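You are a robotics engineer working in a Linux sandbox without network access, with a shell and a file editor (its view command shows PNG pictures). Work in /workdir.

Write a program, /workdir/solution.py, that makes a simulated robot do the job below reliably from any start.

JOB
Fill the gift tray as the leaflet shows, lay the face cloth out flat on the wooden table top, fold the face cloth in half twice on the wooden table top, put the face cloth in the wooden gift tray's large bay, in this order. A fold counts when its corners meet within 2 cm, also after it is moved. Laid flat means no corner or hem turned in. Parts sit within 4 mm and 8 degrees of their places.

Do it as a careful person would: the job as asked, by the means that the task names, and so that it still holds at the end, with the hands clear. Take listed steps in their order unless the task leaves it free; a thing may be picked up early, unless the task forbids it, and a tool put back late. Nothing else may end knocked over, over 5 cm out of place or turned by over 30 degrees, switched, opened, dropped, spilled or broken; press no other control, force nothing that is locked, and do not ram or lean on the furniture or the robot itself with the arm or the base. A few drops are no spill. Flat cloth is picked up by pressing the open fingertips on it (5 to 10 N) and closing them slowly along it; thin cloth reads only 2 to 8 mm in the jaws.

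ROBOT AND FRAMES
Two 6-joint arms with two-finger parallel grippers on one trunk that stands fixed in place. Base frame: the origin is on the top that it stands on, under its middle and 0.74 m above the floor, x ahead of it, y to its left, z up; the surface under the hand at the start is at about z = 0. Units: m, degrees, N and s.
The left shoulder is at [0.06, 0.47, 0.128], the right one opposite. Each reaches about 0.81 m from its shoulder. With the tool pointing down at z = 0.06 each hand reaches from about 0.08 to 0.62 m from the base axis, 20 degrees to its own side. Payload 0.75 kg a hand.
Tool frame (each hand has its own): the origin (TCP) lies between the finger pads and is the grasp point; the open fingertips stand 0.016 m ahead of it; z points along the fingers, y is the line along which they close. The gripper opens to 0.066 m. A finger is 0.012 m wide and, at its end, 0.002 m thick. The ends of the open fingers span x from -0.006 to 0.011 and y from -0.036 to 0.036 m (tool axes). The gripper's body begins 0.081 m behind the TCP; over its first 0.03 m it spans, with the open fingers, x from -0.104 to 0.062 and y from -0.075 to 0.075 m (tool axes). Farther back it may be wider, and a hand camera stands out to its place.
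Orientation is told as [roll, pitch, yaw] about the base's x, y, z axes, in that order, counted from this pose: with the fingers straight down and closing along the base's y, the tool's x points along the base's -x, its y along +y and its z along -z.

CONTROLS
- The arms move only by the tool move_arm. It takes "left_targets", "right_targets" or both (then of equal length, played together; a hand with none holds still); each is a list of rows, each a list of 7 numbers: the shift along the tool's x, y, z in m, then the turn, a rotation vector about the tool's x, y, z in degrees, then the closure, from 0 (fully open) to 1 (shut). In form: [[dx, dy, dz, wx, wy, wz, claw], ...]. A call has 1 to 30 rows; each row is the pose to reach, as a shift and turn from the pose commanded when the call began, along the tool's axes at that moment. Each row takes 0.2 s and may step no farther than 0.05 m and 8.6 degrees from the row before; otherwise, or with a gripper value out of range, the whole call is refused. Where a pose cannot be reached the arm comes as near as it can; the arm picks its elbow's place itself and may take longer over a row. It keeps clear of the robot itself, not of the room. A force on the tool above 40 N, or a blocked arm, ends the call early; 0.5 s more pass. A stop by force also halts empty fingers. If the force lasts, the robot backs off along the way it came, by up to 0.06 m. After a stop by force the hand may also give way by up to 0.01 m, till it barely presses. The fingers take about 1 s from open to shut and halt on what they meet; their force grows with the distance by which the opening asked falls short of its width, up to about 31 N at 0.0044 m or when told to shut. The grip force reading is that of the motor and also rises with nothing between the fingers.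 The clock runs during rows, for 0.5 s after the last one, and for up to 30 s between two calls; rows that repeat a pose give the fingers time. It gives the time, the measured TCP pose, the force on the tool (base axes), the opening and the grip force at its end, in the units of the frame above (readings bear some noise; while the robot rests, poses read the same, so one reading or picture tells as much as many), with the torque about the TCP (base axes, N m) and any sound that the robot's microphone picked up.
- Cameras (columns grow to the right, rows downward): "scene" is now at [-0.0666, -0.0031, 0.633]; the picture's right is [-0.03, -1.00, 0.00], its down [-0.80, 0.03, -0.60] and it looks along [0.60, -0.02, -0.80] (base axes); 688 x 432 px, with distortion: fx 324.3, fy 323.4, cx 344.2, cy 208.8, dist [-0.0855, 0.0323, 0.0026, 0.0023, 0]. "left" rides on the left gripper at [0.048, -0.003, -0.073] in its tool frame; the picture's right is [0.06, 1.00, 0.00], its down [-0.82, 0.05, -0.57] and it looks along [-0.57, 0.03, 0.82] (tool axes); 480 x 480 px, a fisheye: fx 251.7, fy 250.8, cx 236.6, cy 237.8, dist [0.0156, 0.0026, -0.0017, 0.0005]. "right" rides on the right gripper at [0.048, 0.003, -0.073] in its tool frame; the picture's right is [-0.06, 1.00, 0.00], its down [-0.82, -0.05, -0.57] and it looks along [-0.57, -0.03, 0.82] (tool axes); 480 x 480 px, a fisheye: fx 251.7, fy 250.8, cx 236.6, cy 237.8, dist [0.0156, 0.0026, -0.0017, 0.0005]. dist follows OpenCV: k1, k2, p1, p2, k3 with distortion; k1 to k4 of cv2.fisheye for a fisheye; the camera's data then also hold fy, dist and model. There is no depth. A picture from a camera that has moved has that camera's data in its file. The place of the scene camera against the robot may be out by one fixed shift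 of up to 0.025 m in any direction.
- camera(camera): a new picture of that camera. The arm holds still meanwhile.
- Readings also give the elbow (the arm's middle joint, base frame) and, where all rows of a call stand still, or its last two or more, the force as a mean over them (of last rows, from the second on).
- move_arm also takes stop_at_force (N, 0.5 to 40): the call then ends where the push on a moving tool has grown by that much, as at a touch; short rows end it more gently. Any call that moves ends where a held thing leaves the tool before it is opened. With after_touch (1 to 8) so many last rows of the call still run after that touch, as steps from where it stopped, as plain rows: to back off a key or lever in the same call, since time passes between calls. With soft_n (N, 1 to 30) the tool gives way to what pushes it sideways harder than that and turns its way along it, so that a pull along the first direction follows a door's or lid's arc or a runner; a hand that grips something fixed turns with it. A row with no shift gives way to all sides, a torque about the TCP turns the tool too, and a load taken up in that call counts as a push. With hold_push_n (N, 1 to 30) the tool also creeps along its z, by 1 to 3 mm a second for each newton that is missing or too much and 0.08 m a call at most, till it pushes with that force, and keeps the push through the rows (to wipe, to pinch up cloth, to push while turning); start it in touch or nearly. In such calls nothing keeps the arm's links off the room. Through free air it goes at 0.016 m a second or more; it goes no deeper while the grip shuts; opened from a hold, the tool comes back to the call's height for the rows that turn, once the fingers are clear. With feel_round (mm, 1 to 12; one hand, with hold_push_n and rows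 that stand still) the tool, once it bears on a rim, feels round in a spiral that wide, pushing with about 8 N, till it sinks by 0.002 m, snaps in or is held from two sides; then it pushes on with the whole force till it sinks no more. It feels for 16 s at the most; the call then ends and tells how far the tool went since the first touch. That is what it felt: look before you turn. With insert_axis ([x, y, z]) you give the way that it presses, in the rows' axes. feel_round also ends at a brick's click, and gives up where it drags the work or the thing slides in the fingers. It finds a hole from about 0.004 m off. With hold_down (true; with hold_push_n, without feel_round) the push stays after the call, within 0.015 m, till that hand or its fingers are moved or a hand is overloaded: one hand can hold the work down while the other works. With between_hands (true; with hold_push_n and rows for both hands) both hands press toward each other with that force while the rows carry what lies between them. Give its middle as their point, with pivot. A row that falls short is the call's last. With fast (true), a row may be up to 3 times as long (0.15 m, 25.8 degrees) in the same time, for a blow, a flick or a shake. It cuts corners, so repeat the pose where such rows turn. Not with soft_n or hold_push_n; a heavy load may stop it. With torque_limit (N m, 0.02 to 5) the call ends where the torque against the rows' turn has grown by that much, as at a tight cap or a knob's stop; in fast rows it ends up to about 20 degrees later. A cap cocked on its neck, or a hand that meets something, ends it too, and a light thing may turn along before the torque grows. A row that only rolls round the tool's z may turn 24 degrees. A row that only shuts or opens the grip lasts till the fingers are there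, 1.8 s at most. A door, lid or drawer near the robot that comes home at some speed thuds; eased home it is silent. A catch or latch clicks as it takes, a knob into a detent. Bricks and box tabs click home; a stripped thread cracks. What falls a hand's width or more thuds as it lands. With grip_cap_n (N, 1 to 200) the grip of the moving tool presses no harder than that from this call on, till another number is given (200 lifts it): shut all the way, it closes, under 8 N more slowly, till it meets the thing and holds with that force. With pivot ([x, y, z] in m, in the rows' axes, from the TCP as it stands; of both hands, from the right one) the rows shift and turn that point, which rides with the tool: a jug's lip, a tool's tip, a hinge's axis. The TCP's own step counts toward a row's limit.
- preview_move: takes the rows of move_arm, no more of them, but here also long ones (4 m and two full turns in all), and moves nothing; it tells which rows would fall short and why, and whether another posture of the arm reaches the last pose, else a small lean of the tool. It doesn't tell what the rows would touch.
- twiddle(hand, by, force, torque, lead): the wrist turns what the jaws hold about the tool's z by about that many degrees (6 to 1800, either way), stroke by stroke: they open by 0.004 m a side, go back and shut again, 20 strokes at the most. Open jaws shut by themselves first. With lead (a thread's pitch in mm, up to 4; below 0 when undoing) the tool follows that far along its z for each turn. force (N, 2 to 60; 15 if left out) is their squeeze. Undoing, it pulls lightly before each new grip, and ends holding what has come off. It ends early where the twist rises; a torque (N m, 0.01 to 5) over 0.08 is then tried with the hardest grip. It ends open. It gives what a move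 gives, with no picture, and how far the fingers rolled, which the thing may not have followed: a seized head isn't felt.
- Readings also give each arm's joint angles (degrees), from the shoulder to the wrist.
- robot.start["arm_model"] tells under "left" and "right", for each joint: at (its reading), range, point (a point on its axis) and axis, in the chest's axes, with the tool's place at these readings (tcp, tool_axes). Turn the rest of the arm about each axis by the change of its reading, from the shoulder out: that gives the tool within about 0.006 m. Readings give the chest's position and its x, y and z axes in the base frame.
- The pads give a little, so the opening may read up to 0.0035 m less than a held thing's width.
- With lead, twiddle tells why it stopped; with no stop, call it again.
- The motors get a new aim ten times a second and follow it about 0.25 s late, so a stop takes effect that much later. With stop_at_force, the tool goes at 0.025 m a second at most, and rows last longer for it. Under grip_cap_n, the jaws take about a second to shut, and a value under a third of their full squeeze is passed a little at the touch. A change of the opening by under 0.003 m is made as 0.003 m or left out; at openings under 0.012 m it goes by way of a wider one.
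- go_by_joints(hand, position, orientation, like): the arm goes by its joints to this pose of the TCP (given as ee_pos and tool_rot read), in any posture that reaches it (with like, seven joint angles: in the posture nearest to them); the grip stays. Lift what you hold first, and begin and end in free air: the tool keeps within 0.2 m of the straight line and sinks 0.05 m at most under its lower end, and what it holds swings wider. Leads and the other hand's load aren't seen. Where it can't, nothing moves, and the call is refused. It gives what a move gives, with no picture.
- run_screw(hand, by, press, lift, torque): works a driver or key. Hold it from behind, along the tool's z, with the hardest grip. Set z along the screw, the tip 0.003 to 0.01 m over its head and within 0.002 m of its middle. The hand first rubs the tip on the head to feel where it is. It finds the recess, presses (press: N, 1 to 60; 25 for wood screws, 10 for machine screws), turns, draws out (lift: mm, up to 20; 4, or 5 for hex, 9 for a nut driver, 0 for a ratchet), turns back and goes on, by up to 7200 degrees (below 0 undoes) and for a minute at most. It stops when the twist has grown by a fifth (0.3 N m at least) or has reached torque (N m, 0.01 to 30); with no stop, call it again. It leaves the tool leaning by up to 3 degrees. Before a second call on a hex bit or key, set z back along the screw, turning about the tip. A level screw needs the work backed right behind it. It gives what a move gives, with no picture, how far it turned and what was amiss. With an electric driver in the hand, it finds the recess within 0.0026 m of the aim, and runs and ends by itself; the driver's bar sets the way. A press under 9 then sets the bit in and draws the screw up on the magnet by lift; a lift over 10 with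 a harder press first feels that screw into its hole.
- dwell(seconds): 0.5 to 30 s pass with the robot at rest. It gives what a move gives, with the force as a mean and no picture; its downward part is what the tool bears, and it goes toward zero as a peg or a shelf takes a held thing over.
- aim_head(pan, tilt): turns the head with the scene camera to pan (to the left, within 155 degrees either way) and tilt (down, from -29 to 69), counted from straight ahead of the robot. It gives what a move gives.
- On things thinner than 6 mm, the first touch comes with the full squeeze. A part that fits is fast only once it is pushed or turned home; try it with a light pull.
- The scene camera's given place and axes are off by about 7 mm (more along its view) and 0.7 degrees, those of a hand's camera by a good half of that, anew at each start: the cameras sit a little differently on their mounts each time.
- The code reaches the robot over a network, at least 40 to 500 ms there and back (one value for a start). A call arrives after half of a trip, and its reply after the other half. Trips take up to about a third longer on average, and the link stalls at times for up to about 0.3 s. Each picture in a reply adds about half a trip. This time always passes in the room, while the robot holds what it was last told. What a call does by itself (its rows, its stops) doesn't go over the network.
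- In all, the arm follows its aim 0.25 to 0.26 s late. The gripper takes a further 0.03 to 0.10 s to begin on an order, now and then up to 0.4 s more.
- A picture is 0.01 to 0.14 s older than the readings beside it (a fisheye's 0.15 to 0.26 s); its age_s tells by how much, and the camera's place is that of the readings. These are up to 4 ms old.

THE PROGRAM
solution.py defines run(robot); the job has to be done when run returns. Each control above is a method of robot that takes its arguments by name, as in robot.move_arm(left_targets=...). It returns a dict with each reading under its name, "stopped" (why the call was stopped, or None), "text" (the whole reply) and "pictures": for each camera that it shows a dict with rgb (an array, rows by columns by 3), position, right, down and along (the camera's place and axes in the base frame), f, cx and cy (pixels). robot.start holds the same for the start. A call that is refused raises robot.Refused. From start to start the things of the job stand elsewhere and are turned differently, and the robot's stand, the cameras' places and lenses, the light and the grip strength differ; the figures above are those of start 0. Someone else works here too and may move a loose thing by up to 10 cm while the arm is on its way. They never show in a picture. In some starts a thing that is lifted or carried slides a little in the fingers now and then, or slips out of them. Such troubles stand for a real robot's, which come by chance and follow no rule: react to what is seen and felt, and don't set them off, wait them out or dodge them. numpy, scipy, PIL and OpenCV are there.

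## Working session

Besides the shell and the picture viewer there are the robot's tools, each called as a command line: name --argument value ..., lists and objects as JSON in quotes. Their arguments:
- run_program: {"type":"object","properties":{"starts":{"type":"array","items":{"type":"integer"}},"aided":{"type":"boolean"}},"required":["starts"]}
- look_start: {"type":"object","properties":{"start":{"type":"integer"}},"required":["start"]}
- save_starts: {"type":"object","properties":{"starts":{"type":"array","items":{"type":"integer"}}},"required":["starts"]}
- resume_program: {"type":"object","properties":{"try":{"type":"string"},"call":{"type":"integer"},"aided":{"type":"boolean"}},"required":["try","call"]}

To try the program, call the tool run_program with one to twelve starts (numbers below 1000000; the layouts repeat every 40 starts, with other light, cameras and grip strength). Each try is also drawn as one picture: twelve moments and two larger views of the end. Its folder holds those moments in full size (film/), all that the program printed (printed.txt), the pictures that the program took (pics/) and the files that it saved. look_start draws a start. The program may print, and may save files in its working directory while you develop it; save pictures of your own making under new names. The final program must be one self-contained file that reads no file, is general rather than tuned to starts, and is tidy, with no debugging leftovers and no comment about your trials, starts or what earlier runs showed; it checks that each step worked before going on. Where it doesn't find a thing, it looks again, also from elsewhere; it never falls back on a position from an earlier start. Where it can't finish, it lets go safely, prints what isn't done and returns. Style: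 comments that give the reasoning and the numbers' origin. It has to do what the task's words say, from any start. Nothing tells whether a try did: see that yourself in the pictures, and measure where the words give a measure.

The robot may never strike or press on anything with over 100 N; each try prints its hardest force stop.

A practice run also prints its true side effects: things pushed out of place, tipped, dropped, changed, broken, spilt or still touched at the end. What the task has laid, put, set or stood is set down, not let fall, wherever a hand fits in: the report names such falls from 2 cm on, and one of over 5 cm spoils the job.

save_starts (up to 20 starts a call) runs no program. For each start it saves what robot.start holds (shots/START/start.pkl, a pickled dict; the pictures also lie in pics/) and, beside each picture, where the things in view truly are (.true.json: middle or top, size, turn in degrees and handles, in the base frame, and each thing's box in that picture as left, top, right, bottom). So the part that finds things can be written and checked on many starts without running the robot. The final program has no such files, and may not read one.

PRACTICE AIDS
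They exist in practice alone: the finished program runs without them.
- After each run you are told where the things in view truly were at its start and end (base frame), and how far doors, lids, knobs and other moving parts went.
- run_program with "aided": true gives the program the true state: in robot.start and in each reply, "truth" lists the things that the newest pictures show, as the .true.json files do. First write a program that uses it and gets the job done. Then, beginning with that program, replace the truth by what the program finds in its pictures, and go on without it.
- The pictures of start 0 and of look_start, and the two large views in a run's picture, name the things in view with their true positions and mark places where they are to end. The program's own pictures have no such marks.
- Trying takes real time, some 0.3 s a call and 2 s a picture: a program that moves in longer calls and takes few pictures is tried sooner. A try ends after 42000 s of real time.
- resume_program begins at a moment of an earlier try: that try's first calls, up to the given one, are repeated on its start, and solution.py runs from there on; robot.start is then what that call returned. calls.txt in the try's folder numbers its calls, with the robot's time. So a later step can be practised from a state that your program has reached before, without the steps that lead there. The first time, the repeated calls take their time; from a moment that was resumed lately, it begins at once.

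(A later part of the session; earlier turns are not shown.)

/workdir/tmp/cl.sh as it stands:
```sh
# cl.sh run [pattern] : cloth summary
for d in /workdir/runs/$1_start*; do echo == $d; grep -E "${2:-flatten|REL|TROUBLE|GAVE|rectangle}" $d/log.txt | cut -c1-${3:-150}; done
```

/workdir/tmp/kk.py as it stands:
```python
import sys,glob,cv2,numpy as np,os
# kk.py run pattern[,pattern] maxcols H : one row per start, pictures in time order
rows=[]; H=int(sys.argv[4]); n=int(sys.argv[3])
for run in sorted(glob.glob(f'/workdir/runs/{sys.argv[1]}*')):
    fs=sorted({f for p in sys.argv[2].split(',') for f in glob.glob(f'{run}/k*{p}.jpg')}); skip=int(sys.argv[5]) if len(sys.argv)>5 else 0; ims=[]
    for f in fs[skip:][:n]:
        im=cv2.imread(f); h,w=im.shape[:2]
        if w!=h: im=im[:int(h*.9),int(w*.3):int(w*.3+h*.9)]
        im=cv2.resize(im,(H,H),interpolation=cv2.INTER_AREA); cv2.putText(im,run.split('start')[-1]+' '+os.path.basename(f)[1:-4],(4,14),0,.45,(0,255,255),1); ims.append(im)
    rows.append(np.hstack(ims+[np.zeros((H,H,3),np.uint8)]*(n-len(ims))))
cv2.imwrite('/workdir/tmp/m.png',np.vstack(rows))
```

run_program --starts '[1,2,3,4,7,12,33,36,20,25]' --aided true

```text
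start 1: the program ran to its end; ended at 307 s after 209 calls; force stops 0; side effects: none; picture: runs/038_start1/film.png
truly, at the start (base frame, m): wooden gift tray middle [0.316, 0.44, 0.018], turned -90.0 degrees; slatted soap dish middle [0.486, 0.535, 0.024], turned -90.0 degrees; blossom bath soap middle [0.5, 0.456, 0.021], turned 0.0 degrees; hand balm tin middle [0.52, 0.246, 0.017], turned -67.0 degrees; face cloth middle [0.419, -0.371, 0.007], its own corners [[0.399, -0.419, 0.008], [0.55, -0.534, 0.024], [0.338, -0.333, 0.008], [0.325, -0.194, 0.003]], 62% lying open; wooden table top top [0.346, 0.12, 0.0], turned -90.0 degrees; wooden gift tray's large bay top [0.316, 0.487, 0.006], turned -90.0 degrees; gift board middle [0.486, 0.45, 0.004], turned -90.0 degrees; bath gift leaflet middle [0.636, 0.55, 0.133], turned -90.0 degrees
truly, at the end (base frame, m): wooden gift tray middle [0.316, 0.44, 0.018], turned -90.0 degrees; slatted soap dish middle [0.486, 0.535, 0.024], turned -90.0 degrees; blossom bath soap middle [0.5, 0.456, 0.021], turned 0.0 degrees; hand balm tin middle [0.52, 0.246, 0.017], turned -67.0 degrees; face cloth middle [0.249, 0.001, 0.013], its own corners [[0.176, 0.072, 0.021], [0.189, 0.084, 0.012], [0.182, 0.073, 0.008], [0.183, 0.066, 0.003]], 27% lying open; wooden table top top [0.346, 0.12, 0.0], turned -90.0 degrees; wooden gift tray's large bay top [0.316, 0.487, 0.006], turned -90.0 degrees; microwave door middle [0.346, -0.804, 0.311], turned to 0.0 degrees (shut 0.0, open 100.0)
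truly, parts that move: microwave door turns from 0 (shut) to 100 (open) degrees: 0 at the start, 0 to 0 on the way, 0 at the end; top left sink unit drawer slides from 0 (shut) to 475 (open) mm: 0 at the start, 0 to 0 on the way, 0 at the end

start 2: the program ran to its end; ended at 307 s after 186 calls; force stops 0; side effects: none; picture: runs/038_start2/film.png
truly, at the start (base frame, m): wooden gift tray middle [0.316, 0.34, 0.018], turned -90.0 degrees; slatted soap dish middle [0.486, 0.435, 0.024], turned -90.0 degrees; blossom bath soap middle [0.486, 0.345, 0.021], turned -90.0 degrees; hand balm tin middle [0.365, 0.549, 0.017], turned -16.0 degrees; face cloth middle [0.472, -0.449, 0.007], its own corners [[0.483, -0.5, 0.008], [0.672, -0.513, 0.024], [0.385, -0.462, 0.008], [0.296, -0.353, 0.003]], 62% lying open; wooden table top top [0.346, 0.02, 0.0], turned -90.0 degrees; wooden gift tray's large bay top [0.316, 0.387, 0.006], turned -90.0 degrees; gift board middle [0.486, 0.35, 0.004], turned -90.0 degrees
truly, at the end (base frame, m): wooden gift tray middle [0.316, 0.34, 0.018], turned -90.0 degrees; slatted soap dish middle [0.486, 0.435, 0.024], turned -90.0 degrees; blossom bath soap middle [0.486, 0.345, 0.021], turned -90.0 degrees; hand balm tin middle [0.365, 0.549, 0.017], turned -16.0 degrees; face cloth middle [0.297, 0.405, 0.025], its own corners [[0.248, 0.48, 0.045], [0.23, 0.481, 0.034], [0.225, 0.479, 0.022], [0.234, 0.463, 0.009]], 23% lying open; wooden table top top [0.346, 0.02, 0.0], turned -90.0 degrees; wooden gift tray's large bay top [0.316, 0.387, 0.006], turned -90.0 degrees; bath gift leaflet middle [0.636, 0.45, 0.133], turned -90.0 degrees; gift board middle [0.486, 0.35, 0.004], turned -90.0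 degrees; microwave door middle [0.346, -0.904, 0.311], turned to 0.0 degrees (shut 0.0, open 100.0)
truly, parts that move: microwave door turns from 0 (shut) to 100 (open) degrees: 0 at the start, 0 to 0 on the way, 0 at the end

start 3: the program ran to its end; ended at 268 s after 179 calls; force stops 0; side effects: none; picture: runs/038_start3/film.png
truly, at the start (base frame, m): wooden gift tray middle [0.316, 0.44, 0.018], turned -90.0 degrees; slatted soap dish middle [0.485, 0.568, 0.024], turned -19.0 degrees; blossom bath soap middle [0.486, 0.445, 0.021], turned -90.0 degrees; hand balm tin middle [0.486, 0.36, 0.025], turned -90.0 degrees; face cloth middle [0.404, -0.328, 0.007], its own corners [[0.391, -0.378, 0.008], [0.556, -0.472, 0.024], [0.319, -0.301, 0.008], [0.287, -0.164, 0.003]], 62% lying open; wooden table top top [0.346, 0.12, 0.0], turned -90.0 degrees; wooden gift tray's large bay top [0.316, 0.487, 0.006], turned -90.0 degrees; gift board middle [0.486, 0.45, 0.004], turned -90.0 degrees
truly, at the end (base frame, m): wooden gift tray middle [0.316, 0.44, 0.018], turned -90.0 degrees; slatted soap dish middle [0.485, 0.568, 0.024], turned -19.0 degrees; blossom bath soap middle [0.486, 0.445, 0.021], turned -90.0 degrees; hand balm tin middle [0.486, 0.36, 0.025], turned -90.0 degrees; face cloth middle [0.286, 0.519, 0.023], its own corners [[0.211, 0.58, 0.059], [0.229, 0.59, 0.051], [0.22, 0.581, 0.032], [0.22, 0.581, 0.016]], 24% lying open; wooden table top top [0.346, 0.12, 0.0], turned -90.0 degrees; wooden gift tray's large bay top [0.316, 0.487, 0.006], turned -90.0 degrees; microwave door middle [0.346, -0.804, 0.311], turned to 0.0 degrees (shut 0.0, open 100.0); gift board middle [0.486, 0.45, 0.004], turned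 -90.0 degrees; microwave turntable middle [0.511, -0.812, 0.219], turned to 0.0 degrees (shut 0.0, open 90.0); bath gift leaflet middle [0.642, 0.558, 0.133], turned -89.0 degrees; top left sink unit drawer middle [0.375, -0.891, 0.047], slid to 0.0 (shut 0.0, open 0.475)
truly, parts that move: microwave door turns from 0 (shut) to 100 (open) degrees: 0 at the start, 0 to 0 on the way, 0 at the end; top left sink unit drawer slides from 0 (shut) to 475 (open) mm: 0 at the start, 0 to 0 on the way, 0 at the end; microwave turntable turns from 0 (shut) to 90 (open) degrees: 0 at the start, 0 to 0 on the way, 0 at the end

start 4: the program ran to its end; ended at 367 s after 238 calls; force stops 0; side effects: none; picture: runs/038_start4/film.png
truly, at the start (base frame, m): wooden gift tray middle [0.316, 0.44, 0.018], turned -90.0 degrees; slatted soap dish middle [0.486, 0.535, 0.024], turned -90.0 degrees; blossom bath soap middle [0.486, 0.445, 0.021], turned -90.0 degrees; hand balm tin middle [0.513, 0.206, 0.017], turned 143.0 degrees; face cloth middle [0.466, -0.383, 0.007], its own corners [[0.457, -0.434, 0.008], [0.628, -0.515, 0.024], [0.38, -0.362, 0.008], [0.337, -0.228, 0.003]], 62% lying open; wooden table top top [0.346, 0.12, 0.0], turned -90.0 degrees; wooden gift tray's large bay top [0.316, 0.487, 0.006], turned -90.0 degrees
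truly, at the end (base frame, m): wooden gift tray middle [0.316, 0.44, 0.018], turned -90.0 degrees; slatted soap dish middle [0.486, 0.535, 0.024], turned -90.0 degrees; blossom bath soap middle [0.486, 0.445, 0.021], turned -90.0 degrees; hand balm tin middle [0.513, 0.206, 0.017], turned 143.0 degrees; face cloth middle [0.313, 0.495, 0.025], its own corners [[0.424, 0.47, 0.003], [0.22, 0.581, 0.015], [0.22, 0.58, 0.009], [0.356, 0.507, 0.01]], 36% lying open; wooden table top top [0.346, 0.12, 0.0], turned -90.0 degrees; microwave door middle [0.346, -0.804, 0.311], turned to 0.0 degrees (shut 0.0, open 100.0); gift board middle [0.486, 0.45, 0.004], turned -90.0 degrees; bath gift leaflet middle [0.643, 0.548, 0.133], turned -89.0 degrees
truly, parts that move: microwave door turns from 0 (shut) to 100 (open) degrees: 0 at the start, 0 to 0 on the way, 0 at the end; top left sink unit drawer slides from 0 (shut) to 475 (open) mm: 0 at the start, 0 to 0 on the way, 0 at the end

start 7: the program ran to its end; ended at 247 s after 151 calls; force stops 0; side effects: none; picture: runs/038_start7/film.png
truly, at the start (base frame, m): wooden gift tray middle [0.313, 0.457, 0.018], turned -90.0 degrees; slatted soap dish middle [0.486, 0.535, 0.024], turned -90.0 degrees; blossom bath soap middle [0.486, 0.445, 0.021], turned -90.0 degrees; hand balm tin middle [0.485, 0.304, 0.022], turned 140.0 degrees; face cloth middle [0.493, -0.362, 0.007], its own corners [[0.492, -0.414, 0.008], [0.672, -0.471, 0.024], [0.405, -0.354, 0.008], [0.345, -0.227, 0.003]], 62% lying open; wooden table top top [0.346, 0.12, 0.0], turned -90.0 degrees; wooden gift tray's large bay top [0.313, 0.504, 0.006], turned -90.0 degrees; gift board middle [0.486, 0.45, 0.004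], turned -90.0 degrees; bath gift leaflet middle [0.64, 0.553, 0.133], turned -91.0 degrees
truly, at the end (base frame, m): wooden gift tray middle [0.313, 0.457, 0.018], turned -90.0 degrees; slatted soap dish middle [0.486, 0.535, 0.024], turned -90.0 degrees; blossom bath soap middle [0.486, 0.445, 0.021], turned -90.0 degrees; hand balm tin middle [0.485, 0.304, 0.022], turned 140.0 degrees; face cloth middle [0.301, 0.525, 0.023], its own corners [[0.215, 0.596, 0.042], [0.218, 0.598, 0.018], [0.231, 0.599, 0.009], [0.241, 0.51, 0.009]], 26% lying open; wooden table top top [0.346, 0.12, 0.0], turned -90.0 degrees; wooden gift tray's large bay top [0.313, 0.504, 0.006], turned -90.0 degrees; microwave door middle [0.346, -0.804, 0.311], turned to 0.0 degrees (shut 0.0, open 100.0); gift board middle [0.486, 0.45, 0.004], turned -90.0 degrees; bath gift leaflet middle [0.64, 0.553, 0.133], turned -91.0 degrees; top left sink unit drawer middle [0.375, -0.891, 0.047], slid to 0.0 (shut 0.0, open 0.475)
truly, parts that move: microwave door turns from 0 (shut) to 100 (open) degrees: 0 at the start, 0 to 0 on the way, 0 at the end; top left sink unit drawer slides from 0 (shut) to 475 (open) mm: 0 at the start, 0 to 0 on the way, 0 at the end

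start 12: the program ran to its end; ended at 308 s after 184 calls; force stops 0; side effects: none; picture: runs/038_start12/film.png
truly, at the start (base frame, m): wooden gift tray middle [0.316, 0.44, 0.018], turned -90.0 degrees; slatted soap dish middle [0.486, 0.535, 0.024], turned -90.0 degrees; blossom bath soap middle [0.487, 0.47, 0.021], turned 89.0 degrees; hand balm tin middle [0.466, 0.306, 0.023], turned -118.0 degrees; face cloth middle [0.471, -0.358, 0.007], its own corners [[0.455, -0.408, 0.008], [0.614, -0.511, 0.024], [0.387, -0.327, 0.008], [0.363, -0.189, 0.003]], 62% lying open; wooden table top top [0.346, 0.12, 0.0], turned -90.0 degrees; wooden gift tray's large bay top [0.316, 0.487, 0.006], turned -90.0 degrees; gift board middle [0.486, 0.45, 0.004], turned -90.0 degrees; bath gift leaflet middle [0.647, 0.534, 0.133], turned -89.0 degrees
truly, at the end (base frame, m): wooden gift tray middle [0.316, 0.44, 0.018], turned -90.0 degrees; slatted soap dish middle [0.486, 0.535, 0.024], turned -90.0 degrees; blossom bath soap middle [0.487, 0.47, 0.021], turned 89.0 degrees; hand balm tin middle [0.466, 0.306, 0.023], turned -118.0 degrees; face cloth middle [0.29, 0.509, 0.024], its own corners [[0.22, 0.574, 0.033], [0.224, 0.582, 0.038], [0.225, 0.581, 0.025], [0.235, 0.575, 0.009]], 23% lying open; wooden table top top [0.346, 0.12, 0.0], turned -90.0 degrees; wooden gift tray's large bay top [0.316, 0.487, 0.006], turned -90.0 degrees; microwave door middle [0.346, -0.804, 0.311], turned to 0.0 degrees (shut 0.0, open 100.0); gift board middle [0.486, 0.45, 0.004], turned -90.0 degrees; bath gift leaflet middle [0.647, 0.534, 0.133], turned -89.0 degrees
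truly, parts that move: microwave door turns from 0 (shut) to 100 (open) degrees: 0 at the start, 0 to 0 on the way, 0 at the end; top left sink unit drawer slides from 0 (shut) to 475 (open) mm: 0 at the start, 0 to 0 on the way, 0 at the end

start 33: the program ran to its end; ended at 301 s after 178 calls; force stops 0; side effects: none; picture: runs/038_start33/film.png
truly, at the start (base frame, m): wooden gift tray middle [0.316, 0.34, 0.018], turned -90.0 degrees; slatted soap dish middle [0.486, 0.435, 0.024], turned -90.0 degrees; blossom bath soap middle [0.476, 0.332, 0.021], turned 104.0 degrees; hand balm tin middle [0.468, 0.232, 0.025], turned -146.0 degrees; face cloth middle [0.409, -0.477, 0.007], its own corners [[0.414, -0.529, 0.008], [0.6, -0.563, 0.024], [0.32, -0.48, 0.008], [0.244, -0.362, 0.003]], 62% lying open; wooden table top top [0.346, 0.02, 0.0], turned -90.0 degrees; wooden gift tray's large bay top [0.316, 0.387, 0.006], turned -90.0 degrees; gift board middle [0.486, 0.35, 0.004], turned -90.0 degrees
truly, at the end (base frame, m): wooden gift tray middle [0.316, 0.34, 0.018], turned -90.0 degrees; slatted soap dish middle [0.486, 0.435, 0.024], turned -90.0 degrees; blossom bath soap middle [0.476, 0.332, 0.021], turned 104.0 degrees; hand balm tin middle [0.468, 0.232, 0.025], turned -146.0 degrees; face cloth middle [0.287, 0.419, 0.024], its own corners [[0.224, 0.475, 0.027], [0.229, 0.482, 0.035], [0.227, 0.481, 0.024], [0.229, 0.479, 0.009]], 23% lying open; wooden table top top [0.346, 0.02, 0.0], turned -90.0 degrees; wooden gift tray's large bay top [0.316, 0.387, 0.006], turned -90.0 degrees; bath gift leaflet middle [0.636, 0.45, 0.133], turned -90.0 degrees; gift board middle [0.486, 0.35, 0.004], turned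 -90.0 degrees; microwave door middle [0.346, -0.904, 0.311], turned to 0.0 degrees (shut 0.0, open 100.0)
truly, parts that move: microwave door turns from 0 (shut) to 100 (open) degrees: 0 at the start, 0 to 0 on the way, 0 at the end

start 36: the program ran to its end; ended at 336 s after 199 calls; force stops 0; side effects: none; picture: runs/038_start36/film.png
truly, at the start (base frame, m): wooden gift tray middle [0.316, 0.44, 0.018], turned -90.0 degrees; slatted soap dish middle [0.486, 0.535, 0.024], turned -90.0 degrees; blossom bath soap middle [0.486, 0.445, 0.021], turned -90.0 degrees; hand balm tin middle [0.471, 0.298, 0.022], turned -163.0 degrees; face cloth middle [0.444, -0.357, 0.007], its own corners [[0.415, -0.4, 0.008], [0.537, -0.544, 0.024], [0.374, -0.302, 0.008], [0.391, -0.163, 0.003]], 62% lying open; wooden table top top [0.346, 0.12, 0.0], turned -90.0 degrees; wooden gift tray's large bay top [0.316, 0.487, 0.006], turned -90.0 degrees; gift board middle [0.486, 0.45, 0.004], turned -90.0 degrees; bath gift leaflet middle [0.636, 0.55, 0.133], turned -90.0 degrees
truly, at the end (base frame, m): wooden gift tray middle [0.316, 0.44, 0.018], turned -90.0 degrees; slatted soap dish middle [0.486, 0.535, 0.024], turned -90.0 degrees; blossom bath soap middle [0.486, 0.445, 0.021], turned -90.0 degrees; hand balm tin middle [0.471, 0.298, 0.022], turned -163.0 degrees; face cloth middle [0.292, 0.509, 0.023], its own corners [[0.22, 0.578, 0.031], [0.221, 0.581, 0.016], [0.222, 0.58, 0.01], [0.231, 0.574, 0.009]], 25% lying open; wooden table top top [0.346, 0.12, 0.0], turned -90.0 degrees; wooden gift tray's large bay top [0.316, 0.487, 0.006], turned -90.0 degrees; microwave door middle [0.346, -0.804, 0.311], turned to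 0.0 degrees (shut 0.0, open 100.0); gift board middle [0.486, 0.45, 0.004], turned -90.0 degrees; bath gift leaflet middle [0.636, 0.55, 0.133], turned -90.0 degrees; top left sink unit drawer middle [0.375, -0.891, 0.047], slid to 0.0 (shut 0.0, open 0.475)
truly, parts that move: microwave door turns from 0 (shut) to 100 (open) degrees: 0 at the start, 0 to 0 on the way, 0 at the end; top left sink unit drawer slides from 0 (shut) to 475 (open) mm: 0 at the start, 0 to 0 on the way, 0 at the end

start 20: the program ran to its end; ended at 274 s after 177 calls; force stops 0; side effects: none; picture: runs/038_start20/film.png
truly, at the start (base frame, m): wooden gift tray middle [0.312, 0.409, 0.018], turned -90.0 degrees; slatted soap dish middle [0.486, 0.535, 0.024], turned -90.0 degrees; blossom bath soap middle [0.486, 0.445, 0.021], turned -90.0 degrees; hand balm tin middle [0.447, 0.666, 0.017], turned 26.0 degrees; face cloth middle [0.452, -0.368, 0.007], its own corners [[0.453, -0.42, 0.008], [0.637, -0.467, 0.024], [0.363, -0.366, 0.008], [0.295, -0.243, 0.003]], 62% lying open; wooden table top top [0.346, 0.12, 0.0], turned -90.0 degrees; wooden gift tray's large bay top [0.312, 0.456, 0.006], turned -90.0 degrees; microwave door middle [0.346, -0.804, 0.311], turned to 0.0 degrees (shut 0.0, open 100.0); gift board middle [0.486, 0.45, 0.004], turned -90.0 degrees; top left sink unit drawer middle [0.375, -0.891, 0.047], slid to 0.0 (shut 0.0, open 0.475)
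truly, at the end (base frame, m): wooden gift tray middle [0.312, 0.409, 0.018], turned -90.0 degrees; slatted soap dish middle [0.486, 0.535, 0.024], turned -90.0 degrees; blossom bath soap middle [0.486, 0.445, 0.021], turned -90.0 degrees; hand balm tin middle [0.447, 0.666, 0.017], turned 26.0 degrees; face cloth middle [0.288, 0.478, 0.024], its own corners [[0.217, 0.547, 0.031], [0.217, 0.551, 0.021], [0.217, 0.547, 0.014], [0.234, 0.54, 0.009]], 24% lying open; wooden table top top [0.346, 0.12, 0.0], turned -90.0 degrees; wooden gift tray's large bay top [0.312, 0.456, 0.006], turned -90.0 degrees; microwave door middle [0.346, -0.804, 0.311], turned to 0.0 degrees (shut 0.0, open 100.0); gift board middle [0.486, 0.45, 0.004], turned -90.0 degrees; bath gift leaflet middle [0.636, 0.55, 0.133], turned -90.0 degrees; top left sink unit drawer middle [0.375, -0.891, 0.047], slid to 0.0 (shut 0.0, open 0.475)
truly, parts that move: microwave door turns from 0 (shut) to 100 (open) degrees: 0 at the start, 0 to 0 on the way, 0 at the end; top left sink unit drawer slides from 0 (shut) to 475 (open) mm: 0 at the start, 0 to 0 on the way, 0 at the end

start 25: the program ran to its end; ended at 366 s after 187 calls; force stops 0; side effects: none; picture: runs/038_start25/film.png
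truly, at the start (base frame, m): wooden gift tray middle [0.316, 0.39, 0.018], turned -90.0 degrees; slatted soap dish middle [0.486, 0.485, 0.024], turned -90.0 degrees; blossom bath soap middle [0.486, 0.395, 0.021], turned -90.0 degrees; hand balm tin middle [0.486, 0.31, 0.025], turned -90.0 degrees; face cloth middle [0.46, -0.435, 0.007], its own corners [[0.451, -0.487, 0.008], [0.621, -0.57, 0.024], [0.374, -0.414, 0.008], [0.333, -0.28, 0.003]], 62% lying open; wooden table top top [0.346, 0.07, 0.0], turned -90.0 degrees; wooden gift tray's large bay top [0.316, 0.437, 0.006], turned -90.0 degrees; gift board middle [0.486, 0.4, 0.004], turned -90.0 degrees; bath gift leaflet middle [0.639, 0.486, 0.133], turned -91.0 degrees
truly, at the end (base frame, m): wooden gift tray middle [0.316, 0.39, 0.018], turned -90.0 degrees; slatted soap dish middle [0.486, 0.485, 0.024], turned -90.0 degrees; blossom bath soap middle [0.486, 0.395, 0.021], turned -90.0 degrees; hand balm tin middle [0.486, 0.31, 0.025], turned -90.0 degrees; face cloth middle [0.289, 0.466, 0.023], its own corners [[0.224, 0.521, 0.056], [0.222, 0.531, 0.023], [0.22, 0.526, 0.021], [0.231, 0.531, 0.013]], 23% lying open; wooden table top top [0.346, 0.07, 0.0], turned -90.0 degrees; wooden gift tray's large bay top [0.316, 0.437, 0.006], turned -90.0 degrees; microwave door middle [0.346, -0.854, 0.311], turned to 0.0 degrees (shut 0.0, open 100.0); gift board middle [0.486, 0.4, 0.004], turned -90.0 degrees; bath gift leaflet middle [0.639, 0.486, 0.133], turned -91.0 degrees
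truly, parts that move: microwave door turns from 0 (shut) to 100 (open) degrees: 0 at the start, 0 to 0 on the way, 0 at the end
```

```bash
cd /workdir; sh tmp/cl.sh 038 'flatten|REL (step|end|stowed)|TROUBLE|GAVE' 112 | sed 's#/workdir/runs/##'
```

```text
== 038_start1
 39  53.7 flatten 1 0 0.0526 []
 55  80.8 flatten 2 1 0.0574 [281.4]
 80 120.2 flatten 4 4 0.0837 [301.4 294.7 283.6 299.8]
106 159.1 flatten 4 4 0.0859 [299.3 285.8 294.8 297.6]
107 159.1 REL step0 [[-3, -294, 2], [287, -300, 0], [298, 1, 0]] [161.0 81.0 3.0] max 421 top 0.011 1.0
136 200.4 REL step1 [[-13, -298, 0], [-1, -290, 17], [2, 7, 16]] [179.0 86.0 3.0] max 305 top 0.024 0.52
157 229.6 REL step2 [[-7, 6, 18], [6, 18, 9], [-1, 7, 5]] [183.0 66.0 3.0] max 19 top 0.042 0.27
160 234.7 TROUBLE the face cloth's corner is not where it was
166 243.5 REL step2 [[-7, 6, 18], [6, 18, 9], [-1, 7, 5]] [183.0 66.0 3.0] max 19 top 0.042 0.27
169 248.6 TROUBLE the face cloth's corner is not where it was
175 257.1 REL step2 [[-7, 6, 18], [6, 18, 9], [-1, 7, 5]] [183.0 66.0 3.0] max 19 top 0.042 0.27
178 262.3 TROUBLE the face cloth's corner is not where it was
184 270.9 REL step2 [[-7, 6, 18], [6, 18, 9], [-1, 7, 5]] [183.0 66.0 3.0] max 19 top 0.042 0.27
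187 276.0 TROUBLE the face cloth's corner is not where it was
193 284.8 REL step2 [[-7, 6, 18], [6, 18, 9], [-1, 7, 5]] [183.0 66.0 3.0] max 19 top 0.042 0.27
196 289.9 TROUBLE the face cloth's corner is not where it was
202 298.5 REL step2 [[-7, 6, 18], [6, 18, 9], [-1, 7, 5]] [183.0 66.0 3.0] max 19 top 0.042 0.27
205 303.6 TROUBLE the face cloth's corner is not where it was
207 307.1 GAVE UP the face cloth is not done
== 038_start12
 39  60.1 flatten 1 0 0.0527 []
 59  93.0 flatten 1 0 0.0517 []
 79 124.4 flatten 2 1 0.0571 [276.4]
106 169.8 flatten 4 4 0.0860 [302.7 296.1 290.2 300.1]
107 169.8 REL step0 [[5, -298, -1], [297, -297, -1], [300, 5, -1]] [166.0 86.0 4.0] max 423 top 0.01 1.0
136 220.5 REL step1 [[4, -299, 0], [4, -283, 18], [3, 8, 16]] [180.0 86.0 3.0] max 307 top 0.024 0.51
155 251.9 REL step2 [[2, 2, 21], [-1, 10, 13], [0, 9, 6]] [180.0 63.0 3.0] max 10 top 0.042 0.27
172 290.8 REL stowed [[-14, -4, 32], [-7, 7, 34], [-6, 9, 22]] [243.0 569.0 9.0] max 15 top 0.055 0.23
182 307.5 REL end [[-15, -1, 24], [-11, 7, 29], [-10, 6, 16]] [235.0 575.0 9.0] max 15 top 0.049 0.23
== 038_start2
 39  60.1 flatten 1 0 0.0517 []
 55  88.2 flatten 2 1 0.0573 [277.3]
 82 137.1 flatten 4 4 0.0854 [303.0 289.1 292.3 296.7]
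108 181.4 flatten 4 4 0.0848 [293.8 294.7 290.7 298.5]
109 181.4 REL step0 [[-8, -291, 1], [290, -307, 0], [296, -5, 0]] [164.0 89.0 3.0] max 422 top 0.01 1.0
137 221.8 REL step1 [[6, -302, 0], [-7, -284, 11], [1, 10, 14]] [178.0 83.0 3.0] max 312 top 0.024 0.52
160 256.0 REL step2 [[15, 6, 19], [-1, 14, 14], [-1, 10, 5]] [176.0 59.0 3.0] max 18 top 0.046 0.27
178 293.2 REL stowed [[10, 9, 40], [-10, 15, 27], [-12, 11, 17]] [244.0 458.0 11.0] max 22 top 0.052 0.23
185 306.8 REL end [[14, 17, 36], [-4, 18, 25], [-9, 16, 13]] [234.0 463.0 9.0] max 23 top 0.05 0.23
== 038_start20
 39  54.2 flatten 1 0 0.0525 []
 48  72.4 TROUBLE the face cloth was not held
 54  79.9 flatten 1 0 0.0513 []
 73 110.1 flatten 2 1 0.0572 [277.6]
100 161.0 flatten 4 4 0.0859 [298.6 293.0 296.3 300.0]
101 161.0 REL step0 [[-3, -295, 0], [292, -304, 0], [299, -3, 0]] [164.0 89.0 3.0] max 422 top 0.008 1.0
130 197.9 REL step1 [[-5, -300, 0], [-8, -286, 18], [4, 8, 16]] [180.0 92.0 3.0] max 308 top 0.024 0.51
151 227.1 REL step2 [[10, 4, 21], [5, 12, 12], [2, 8, 6]] [183.0 69.0 3.0] max 13 top 0.041 0.26
169 261.6 REL stowed [[-6, 10, 32], [-6, 15, 22], [-9, 10, 16]] [234.0 528.0 11.0] max 16 top 0.049 0.23
176 274.0 REL end [[-17, 7, 22], [-17, 11, 12], [-17, 7, 5]] [234.0 540.0 9.0] max 20 top 0.049 0.24
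== 038_start25
 39  71.3 flatten 1 0 0.0524 []
 57 107.6 flatten 2 1 0.0575 [281.0]
 83 160.2 flatten 4 4 0.0845 [300.6 290.8 279.7 295.5]
109 212.1 flatten 4 4 0.0852 [298.6 293.4 288.3 300.2]
110 212.1 REL step0 [[7, -291, 1], [296, -290, 0], [298, 12, 0]] [156.0 83.0 3.0] max 420 top 0.01 1.0
139 262.8 REL step1 [[5, -301, 0], [-3, -289, 9], [2, 4, 15]] [172.0 84.0 3.0] max 305 top 0.024 0.52
161 303.1 REL step2 [[6, -61, 40], [1, 16, 10], [-1, 4, 8]] [170.0 60.0 3.0] max 77 top 0.05 0.27
177 347.6 REL stowed [[-13, -12, 39], [-17, 11, 20], [-15, 2, 12]] [252.0 513.0 9.0] max 23 top 0.048 0.24
186 365.0 REL end [[-7, -10, 43], [-9, 0, 10], [-11, -5, 8]] [231.0 531.0 13.0] max 12 top 0.056 0.23
== 038_start3
 39  55.5 flatten 1 0 0.0527 []
 58  84.5 flatten 1 0 0.0525 []
 77 113.2 flatten 2 1 0.0572 [277.6]
104 154.5 flatten 4 4 0.0859 [302.8 292.6 293.1 299.7]
105 154.5 REL step0 [[1, -295, 0], [296, -297, 0], [295, 5, 0]] [159.0 82.0 3.0] max 420 top 0.009 1.0
135 193.0 REL step1 [[3, -297, 0], [5, -285, 11], [3, 12, 15]] [173.0 79.0 3.0] max 309 top 0.023 0.52
153 219.3 REL step2 [[1, 6, 21], [5, 14, 13], [1, 13, 7]] [174.0 57.0 3.0] max 15 top 0.039 0.27
172 256.4 REL stowed [[-10, 4, 22], [1, 12, 18], [-3, 12, 12]] [239.0 567.0 9.0] max 14 top 0.042 0.26
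179 267.3 REL end [[-9, -1, 43], [9, 9, 35], [0, 0, 16]] [220.0 581.0 16.0] max 21 top 0.059 0.24
== 038_start33
 39  60.0 flatten 1 0 0.0528 []
 55  88.8 flatten 2 1 0.0580 [277.2]
 83 134.2 flatten 4 4 0.0843 [301.8 281.9 292.1 300.0]
106 174.6 flatten 4 4 0.0858 [301.9 296.9 289.3 302.1]
107 174.6 REL step0 [[1, -290, 4], [292, -298, 0], [298, 4, 0]] [160.0 83.0 3.0] max 418 top 0.015 1.0
133 220.9 REL step1 [[0, -300, 0], [5, -285, 21], [3, 12, 15]] [172.0 84.0 3.0] max 312 top 0.024 0.51
156 255.1 REL step2 [[0, 5, 20], [4, 13, 11], [1, 12, 5]] [171.0 61.0 3.0] max 14 top 0.042 0.27
171 289.1 REL stowed [[-13, 6, 18], [-3, 16, 15], [-5, 13, 10]] [241.0 464.0 9.0] max 16 top 0.045 0.24
178 300.9 REL end [[-5, -4, 18], [0, 3, 26], [-2, 2, 15]] [229.0 479.0 9.0] max 9 top 0.053 0.23
== 038_start36
 39  61.2 flatten 1 0 0.0531 []
 58  99.6 flatten 2 1 0.0573 [284.9]
 83 144.0 flatten 4 4 0.0845 [292.6 294.1 283.4 299.6]
110 190.4 flatten 4 4 0.0858 [292.5 294.8 293.3 300.6]
111 190.4 REL step0 [[0, -289, 0], [297, -292, 0], [299, 10, 0]] [167.0 87.0 3.0] max 423 top 0.009 1.0
141 238.1 REL step1 [[6, -301, 0], [4, -285, 19], [4, 9, 14]] [183.0 90.0 3.0] max 310 top 0.024 0.53
165 274.6 REL step2 [[5, 10, 19], [2, 19, 11], [1, 9, 5]] [183.0 68.0 3.0] max 19 top 0.043 0.28
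185 319.4 REL stowed [[-14, 5, 21], [-11, 14, 14], [-9, 8, 8]] [246.0 564.0 9.0] max 18 top 0.043 0.25
194 335.1 REL end [[-11, 4, 22], [-10, 7, 7], [-9, 6, 1]] [231.0 574.0 9.0] max 12 top 0.042 0.25
== 038_start4
 39  56.3 flatten 1 0 0.0532 []
 57  85.2 flatten 2 1 0.0578 [278.2]
 84 128.4 flatten 4 4 0.0852 [302.9 287.9 297.5 301.6]
107 165.9 flatten 4 4 0.0860 [305.5 288.3 297.9 301.2]
133 207.3 flatten 4 4 0.0864 [298.4 295.7 287.5 301.9]
159 252.4 flatten 4 4 0.0856 [300.1 294.3 290.9 302.0]
160 252.4 REL step0 [[0, -291, 2], [292, -295, 0], [298, 7, 0]] [161.0 86.0 3.0] max 421 top 0.011 1.0
189 291.0 REL step1 [[-5, -301, 0], [-1, -293, 17], [6, 2, 18]] [176.0 93.0 3.0] max 303 top 0.024 0.51
210 320.5 REL step2 [[0, -72, 43], [4, 10, 11], [2, 1, 6]] [177.0 73.0 3.0] max 82 top 0.052 0.27
225 353.6 REL stowed [[38, -6, -7], [-150, 96, 12], [-148, 94, 7]] [386.0 476.0 10.0] max 214 top 0.056 0.35
232 366.4 REL end [[68, -37, -7], [-136, 74, 5], [-136, 73, -1]] [356.0 507.0 10.0] max 232 top 0.055 0.36
== 038_start7
 39  59.7 flatten 1 0 0.0525 []
 55  86.3 flatten 2 1 0.0577 [280.5]
 78 125.8 flatten 4 4 0.0867 [299.9 294.8 295.0 300.2]
 79 125.8 REL step0 [[18, -295, 1], [314, -271, 0], [298, 30, 0]] [159.0 81.0 3.0] max 429 top 0.007 1.0
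107 165.1 REL step1 [[21, -299, 0], [12, -290, 11], [1, 3, 15]] [176.0 84.0 3.0] max 303 top 0.025 0.52
128 196.5 REL step2 [[4, 5, 18], [0, 18, 12], [-2, 3, 6]] [177.0 63.0 3.0] max 18 top 0.042 0.27
143 234.7 REL stowed [[-30, 87, 22], [-33, 97, 13], [-15, 99, 1]] [261.0 487.0 9.0] max 102 top 0.049 0.26
150 246.3 REL end [[-26, 86, 33], [-23, 88, 9], [-10, 89, 0]] [241.0 510.0 9.0] max 91 top 0.048 0.26
```

```bash
cd /workdir; python3 tmp/kk.py 038 over 9 190 1
```

```text
(no output)
```

View /workdir/tmp/m.png

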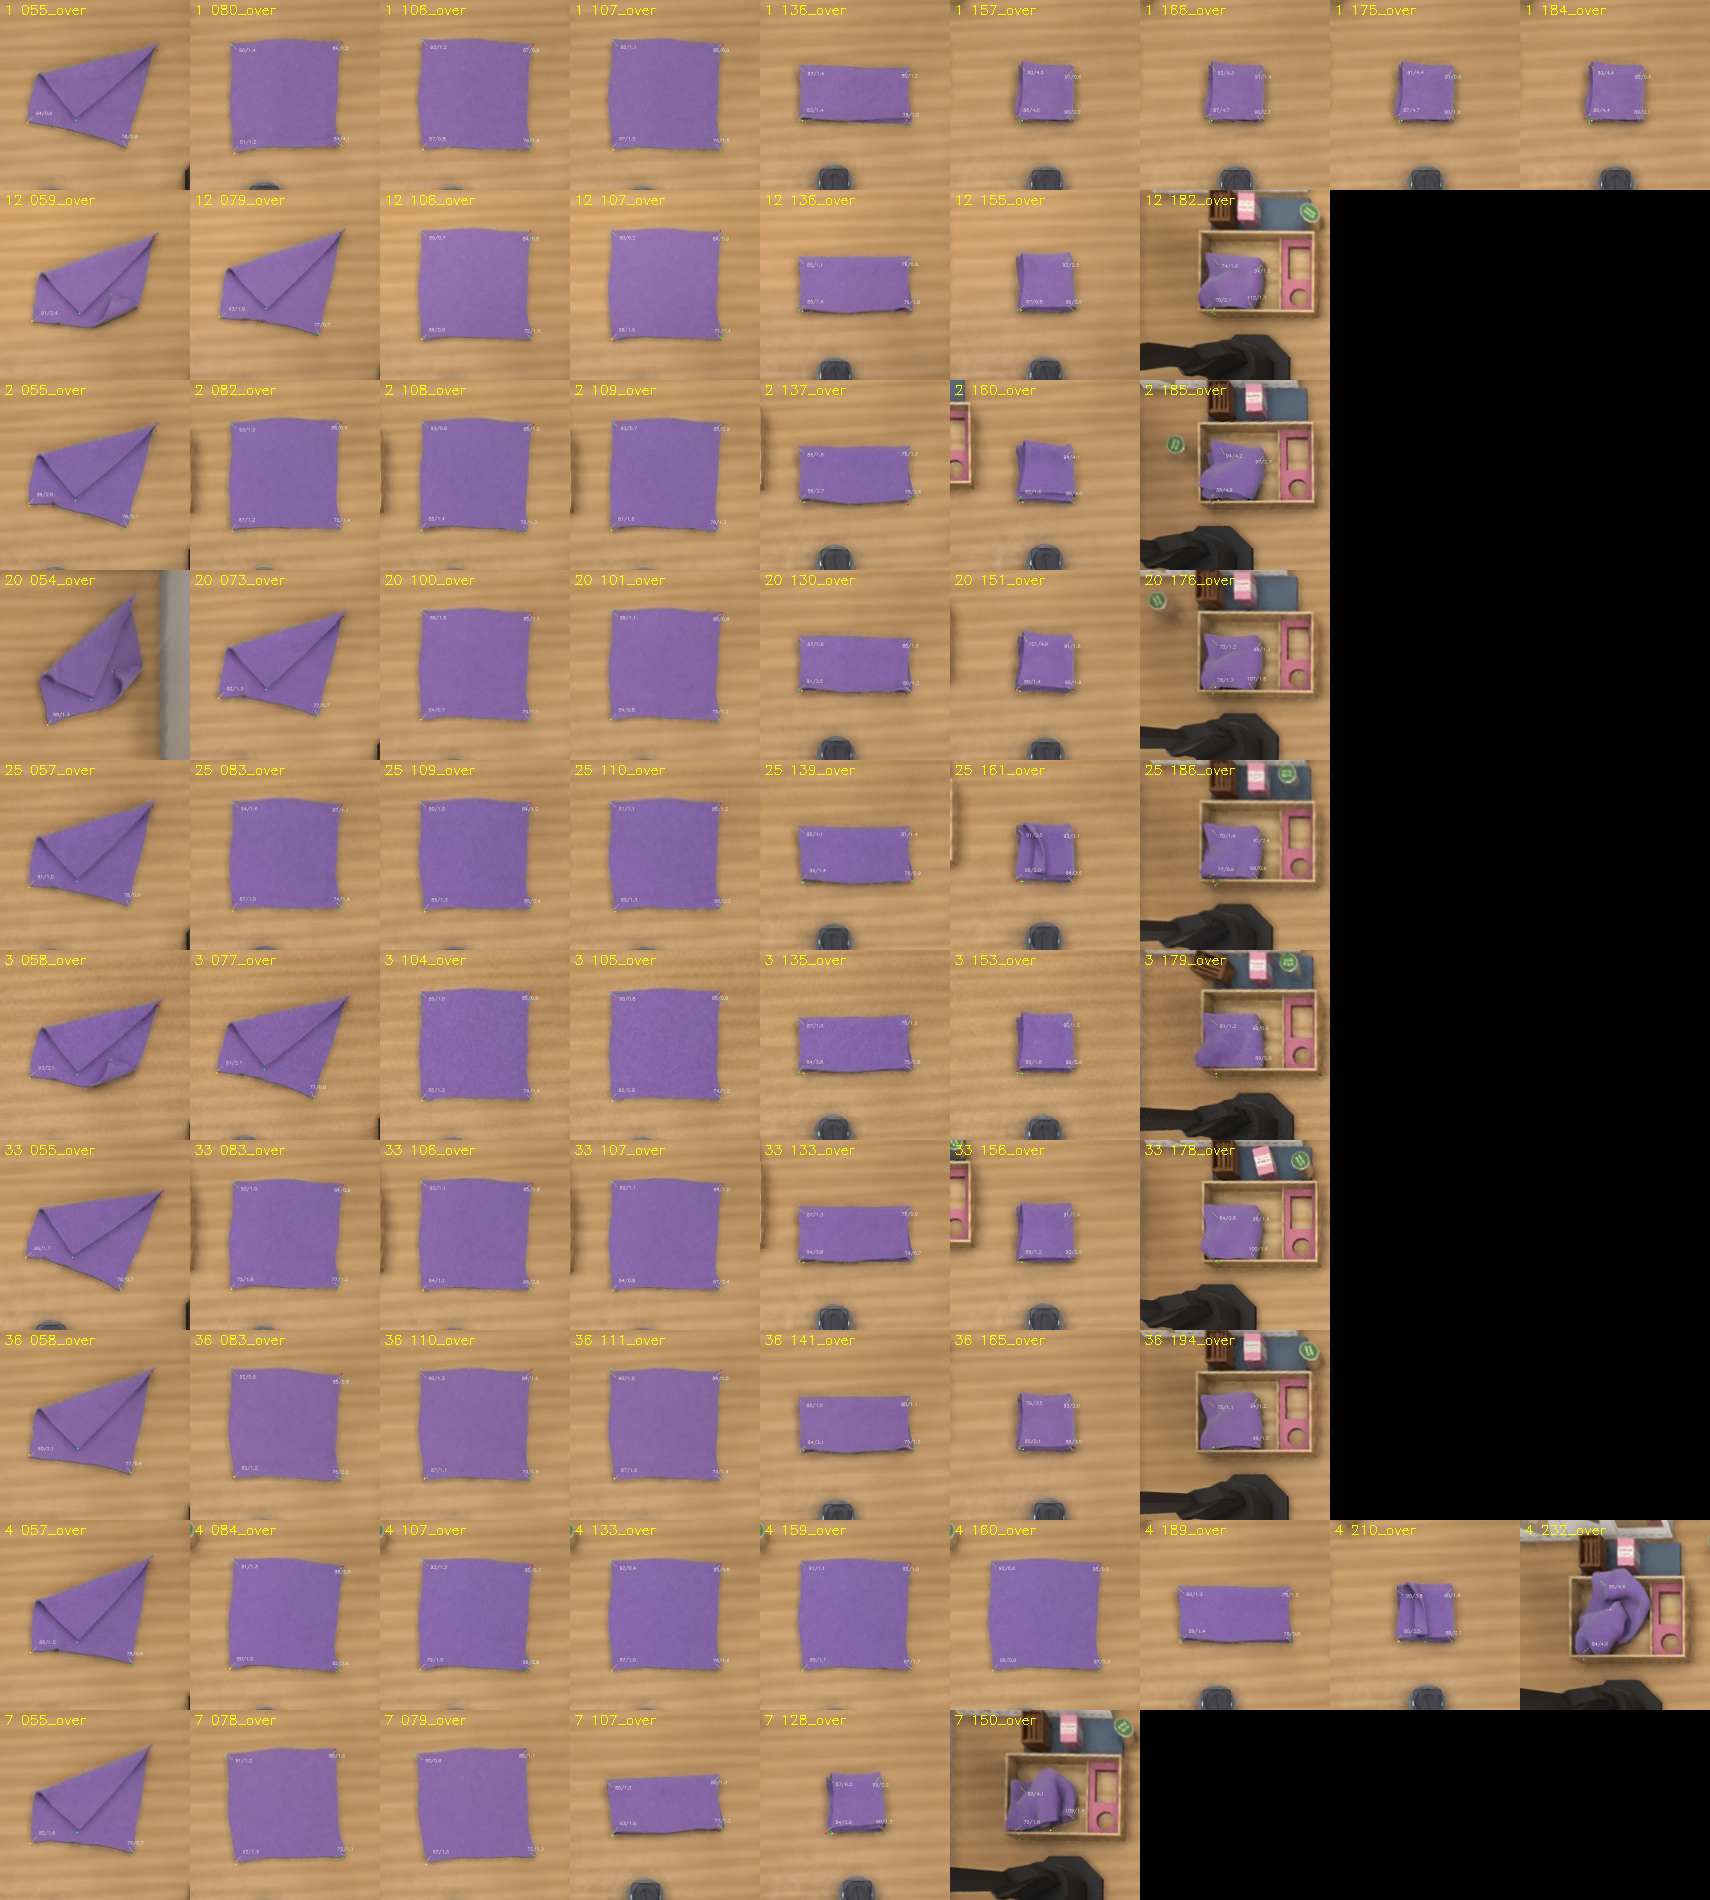

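```bash
cd /workdir; for d in runs/038_start*; do echo == $d; grep -E "REL (laid|hang|step1)|fold1 held" $d/log.txt | cut -c11-100 | tr '\n' '|' | sed 's/REL //g; s/ top [0-9. ]*//g; s/end err[^|]*//g'; echo; awk '/REL step0/{f=1} f' $d/log.txt | grep -E "pinched [lr]|landed" | cut -c11-70 | sed 's/pinched//; s/landed/L/; s/\] \[.*/]/' | tr '\n' '|' | cut -c1-420; echo; done; python3 tmp/pp.py 5 380 038_start7:131 038_start1:160 038_start25:164 038_start4:213 038_start2:163 038_start7:143 038_start12:172 038_start33:171 038_start3:172,179
```

```text
== runs/038_start1
fold1 held [-24.6 29.1] |fold1 held [24.0 31.0] |laid1 [[-9, -300, 0], [26, -282, 21], [38, 5, 10]] [179.0 86.0 3.0] max 309|step1 [[-13, -298, 0], [-1, -290, 17], [2, 7, 16]] [179.0 86.0 3.0] max 305|laid2 [[-1, -87, 25], [11, -80, 31], [-1, 7, 13]] [179.0 68.0 3.0] max 94|
L left [4.9 -2.8 4.7]|L right [3.4 1.9 3.3]| left w 0.0049 [448.0 54.6 4.4] 10.3| right w 0.0047 [436.8 -188.3 3.2] 11.7|L right [-0.5 -0.1 6.1]| right w 0.0097 [245.2 -172.9 6.0] 13.9|

== runs/038_start12
fold1 held [-25.7 32.2] |fold1 held [24.5 30.0] |laid1 [[3, -301, 0], [38, -286, 11], [40, 6, 11]] [182.0 87.0 3.0] max 309|step1 [[4, -299, 0], [4, -283, 18], [3, 8, 16]] [180.0 86.0 3.0] max 307|laid2 [[7, -86, 24], [4, -73, 34], [2, 8, 15]] [181.0 70.0 3.0] max 94|hang [[-4, -10, 21], [3, -6, 26], [-5, 4, 12]] [355.0 450.0 268.0] max 14|
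L left [1.9 -3.7 4.7]|L right [4.3 2.5 5.3]| left w 0.0050 [446.0 58.2 3.9] 12.7| right w 0.0046 [444.2 -185.9 5.2] 11.2|L right [1.0 1.7 7.0]| right w 0.0102 [250.7 -171.5 7.0] 14.9|L left [1.3 -2.7 9.4]| left w 0.0141 [200.5 46.9 9.5] 11.9|

== runs/038_start2
fold1 held [-25.0 32.6] |fold1 held [24.6 28.8] |laid1 [[7, -302, 0], [41, -281, 8], [38, 10, 10]] [176.0 84.0 3.0] max 314|step1 [[6, -302, 0], [-7, -284, 11], [1, 10, 14]] [178.0 83.0 3.0] max 312|laid2 [[13, -80, 24], [-1, -66, 29], [-1, 10, 11]] [175.0 63.0 3.0] max 91|hang [[5, -13, 37], [-8, -1, 19], [-10, -1, 14]] [355.0 345.0 270.0] max 19|
L left [1.5 -3.1 4.1]|L right [5.3 2.5 4.5]| left w 0.0055 [445.6 57.9 3.4] 9.7| right w 0.0051 [446.3 -187.3 4.0] 10.8|L right [1.3 2.3 6.4]| right w 0.0078 [249.1 -173.2 6.2] 15.5|L left [1.5 -0.5 8.6]| left w 0.0123 [197.8 50.0 8.1] 12.3|

== runs/038_start20
fold1 held [-23.6 30.7] |fold1 held [24.7 31.3] |laid1 [[-3, -303, 0], [32, -289, 11], [38, 6, 11]] [181.0 92.0 3.0] max 312|step1 [[-5, -300, 0], [-8, -286, 18], [4, 8, 16]] [180.0 92.0 3.0] max 308|laid2 [[5, -80, 24], [1, -69, 35], [3, 8, 14]] [181.0 75.0 3.0] max 88|hang [[1, -3, 37], [0, 8, 21], [-1, 7, 15]] [349.0 410.0 267.0] max 11|
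L left [3.7 -1.6 3.8]|L right [2.8 2.7 5.2]| left w 0.0046 [446.9 58.3 3.7] 19.8| right w 0.0046 [441.8 -187.4 5.1] 18.6|L right [0.4 0.7 6.2]| right w 0.0083 [245.5 -169.7 6.1] 14.3|L left [1.2 -1.0 7.0]| left w 0.0136 [203.1 55.1 6.1] 12.3|

== runs/038_start25
fold1 held [-24.6 32.7] |fold1 held [22.3 30.1] |laid1 [[2, -301, 0], [26, -287, 21], [39, 6, 10]] [174.0 87.0 3.0] max 309|step1 [[5, -301, 0], [-3, -289, 9], [2, 4, 15]] [172.0 84.0 3.0] max 305|laid2 [[12, -81, 25], [5, -76, 36], [1, 5, 14]] [171.0 66.0 3.0] max 87|hang [[20, -46, 53], [-8, 4, 23], [-5, 2, 12]] [364.0 395.0 265.0] max 57|
L left [1.5 -2.6 3.8]|L right [4.0 0.3 2.8]| left w 0.0049 [439.8 64.0 3.8] 11.3| right w 0.0050 [440.1 -182.4 2.6] 10.8|L right [0.9 -0.1 6.6]| right w 0.0127 [245.2 -174.9 6.1] 10.0|L left [0.1 -0.8 5.6]| left w 0.0085 [191.3 52.6 5.4] 18.8|

== runs/038_start3
fold1 held [-24.7 31.5] |fold1 held [22.5 33.7] |laid1 [[2, -299, 0], [33, -289, 32], [38, 10, 10]] [174.0 81.0 3.0] max 311|step1 [[3, -297, 0], [5, -285, 11], [3, 12, 15]] [173.0 79.0 3.0] max 309|laid2 [[1, -78, 23], [8, -68, 37], [2, 12, 13]] [173.0 61.0 3.0] max 90|hang [[-8, -7, 17], [3, 2, 23], [1, 5, 18]] [349.0 449.0 271.0] max 15|
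L left [2.6 -2.7 4.1]|L right [0.3 0.5 5.8]| left w 0.0048 [443.2 54.3 3.8] 10.8| right w 0.0034 [445.1 -184.7 5.8] 13.2|L right [0.9 0.5 6.9]| right w 0.0091 [254.8 -177.6 7.0] 14.1|L left [0.0 -1.2 9.3]| left w 0.0149 [199.5 47.0 8.4] 11.8|

== runs/038_start33
fold1 held [-24.5 31.9] |fold1 held [22.0 33.1] |laid1 [[-5, -300, 0], [33, -288, 7], [37, 10, 12]] [176.0 86.0 3.0] max 313|step1 [[0, -300, 0], [5, -285, 21], [3, 12, 15]] [172.0 84.0 3.0] max 312|laid2 [[4, -84, 24], [5, -69, 36], [2, 12, 11]] [172.0 67.0 3.0] max 96|hang [[-8, -10, 15], [1, 2, 21], [-4, 2, 18]] [356.0 349.0 266.0] max 15|
L left [2.2 -2.6 3.1]|L right [1.1 0.0 3.9]| left w 0.0059 [442.8 59.7 3.2] 7.7| right w 0.0050 [438.9 -189.2 4.0] 10.8|L right [1.3 3.4 7.4]| right w 0.0115 [249.1 -171.7 7.2] 11.5|L left [0.9 -2.9 8.1]| left w 0.0152 [193.0 48.1 8.3] 12.4|

== runs/038_start36
fold1 held [-25.3 30.7] |fold1 held [24.5 31.4] |laid1 [[2, -303, 0], [38, -287, 11], [41, 8, 11]] [186.0 91.0 3.0] max 313|step1 [[6, -301, 0], [4, -285, 19], [4, 9, 14]] [183.0 90.0 3.0] max 310|laid2 [[13, -85, 26], [5, -70, 39], [3, 9, 13]] [183.0 73.0 3.0] max 95|hang [[-6, -2, 31], [-3, 8, 14], [-9, 3, 10]] [357.0 446.0 273.0] max 10|
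L left [3.5 -3.3 3.2]|L right [2.9 2.5 5.4]| left w 0.0050 [446.1 65.1 3.3] 11.2| right w 0.0060 [449.9 -172.2 5.3] 8.6|L right [-0.3 2.4 7.3]| right w 0.0120 [257.4 -163.0 7.3] 12.4|L left [-0.0 -1.0 6.1]| left w 0.0132 [196.5 61.3 4.4] 11.9|

== runs/038_start4
fold1 held [-24.9 31.4] |fold1 held [24.8 31.3] |laid1 [[-8, -296, 0], [36, -286, 15], [40, 4, 10]] [177.0 92.0 3.0] max 304|step1 [[-5, -301, 0], [-1, -293, 17], [6, 2, 18]] [176.0 93.0 3.0] max 303|laid2 [[2, -86, 25], [6, -77, 35], [4, 1, 14]] [176.0 79.0 3.0] max 87|hang [[5, 13, 14], [-57, -9, 265], [-57, -10, 259]] [412.0 455.0 25.0] max 66|
L left [2.8 -3.0 4.1]|L right [3.2 2.8 2.7]| left w 0.0052 [445.1 63.0 3.7] 10.5| right w 0.0052 [442.1 -182.4 2.1] 8.9|L right [0.7 1.4 6.3]| right w 0.0116 [249.0 -168.8 6.1] 13.5|L left [0.4 0.8 6.6]| left w 0.0084 [198.4 58.9 6.7] 13.8|

== runs/038_start7
fold1 held [-24.0 31.9] |fold1 held [24.7 32.1] |laid1 [[24, -300, 0], [53, -280, 16], [35, 5, 11]] [178.0 85.0 3.0] max 305|step1 [[21, -299, 0], [12, -290, 11], [1, 3, 15]] [176.0 84.0 3.0] max 303|laid2 [[15, -83, 24], [10, -77, 32], [0, 4, 14]] [176.0 67.0 3.0] max 88|hang [[34, 7, 238], [27, 16, 226], [34, 16, 215]] [321.0 450.0 54.0] max 38|
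L left [2.3 -1.9 3.7]|L right [1.9 2.8 5.0]| left w 0.0049 [445.9 76.7 3.2] 12.0| right w 0.0040 [458.0 -167.7 4.8] 10.9|L right [0.3 1.5 7.7]| right w 0.0118 [261.4 -173.0 7.8] 12.6|L left [-0.4 -1.3 6.3]| left w 0.0108 [199.1 53.9 6.4] 12.5|
```

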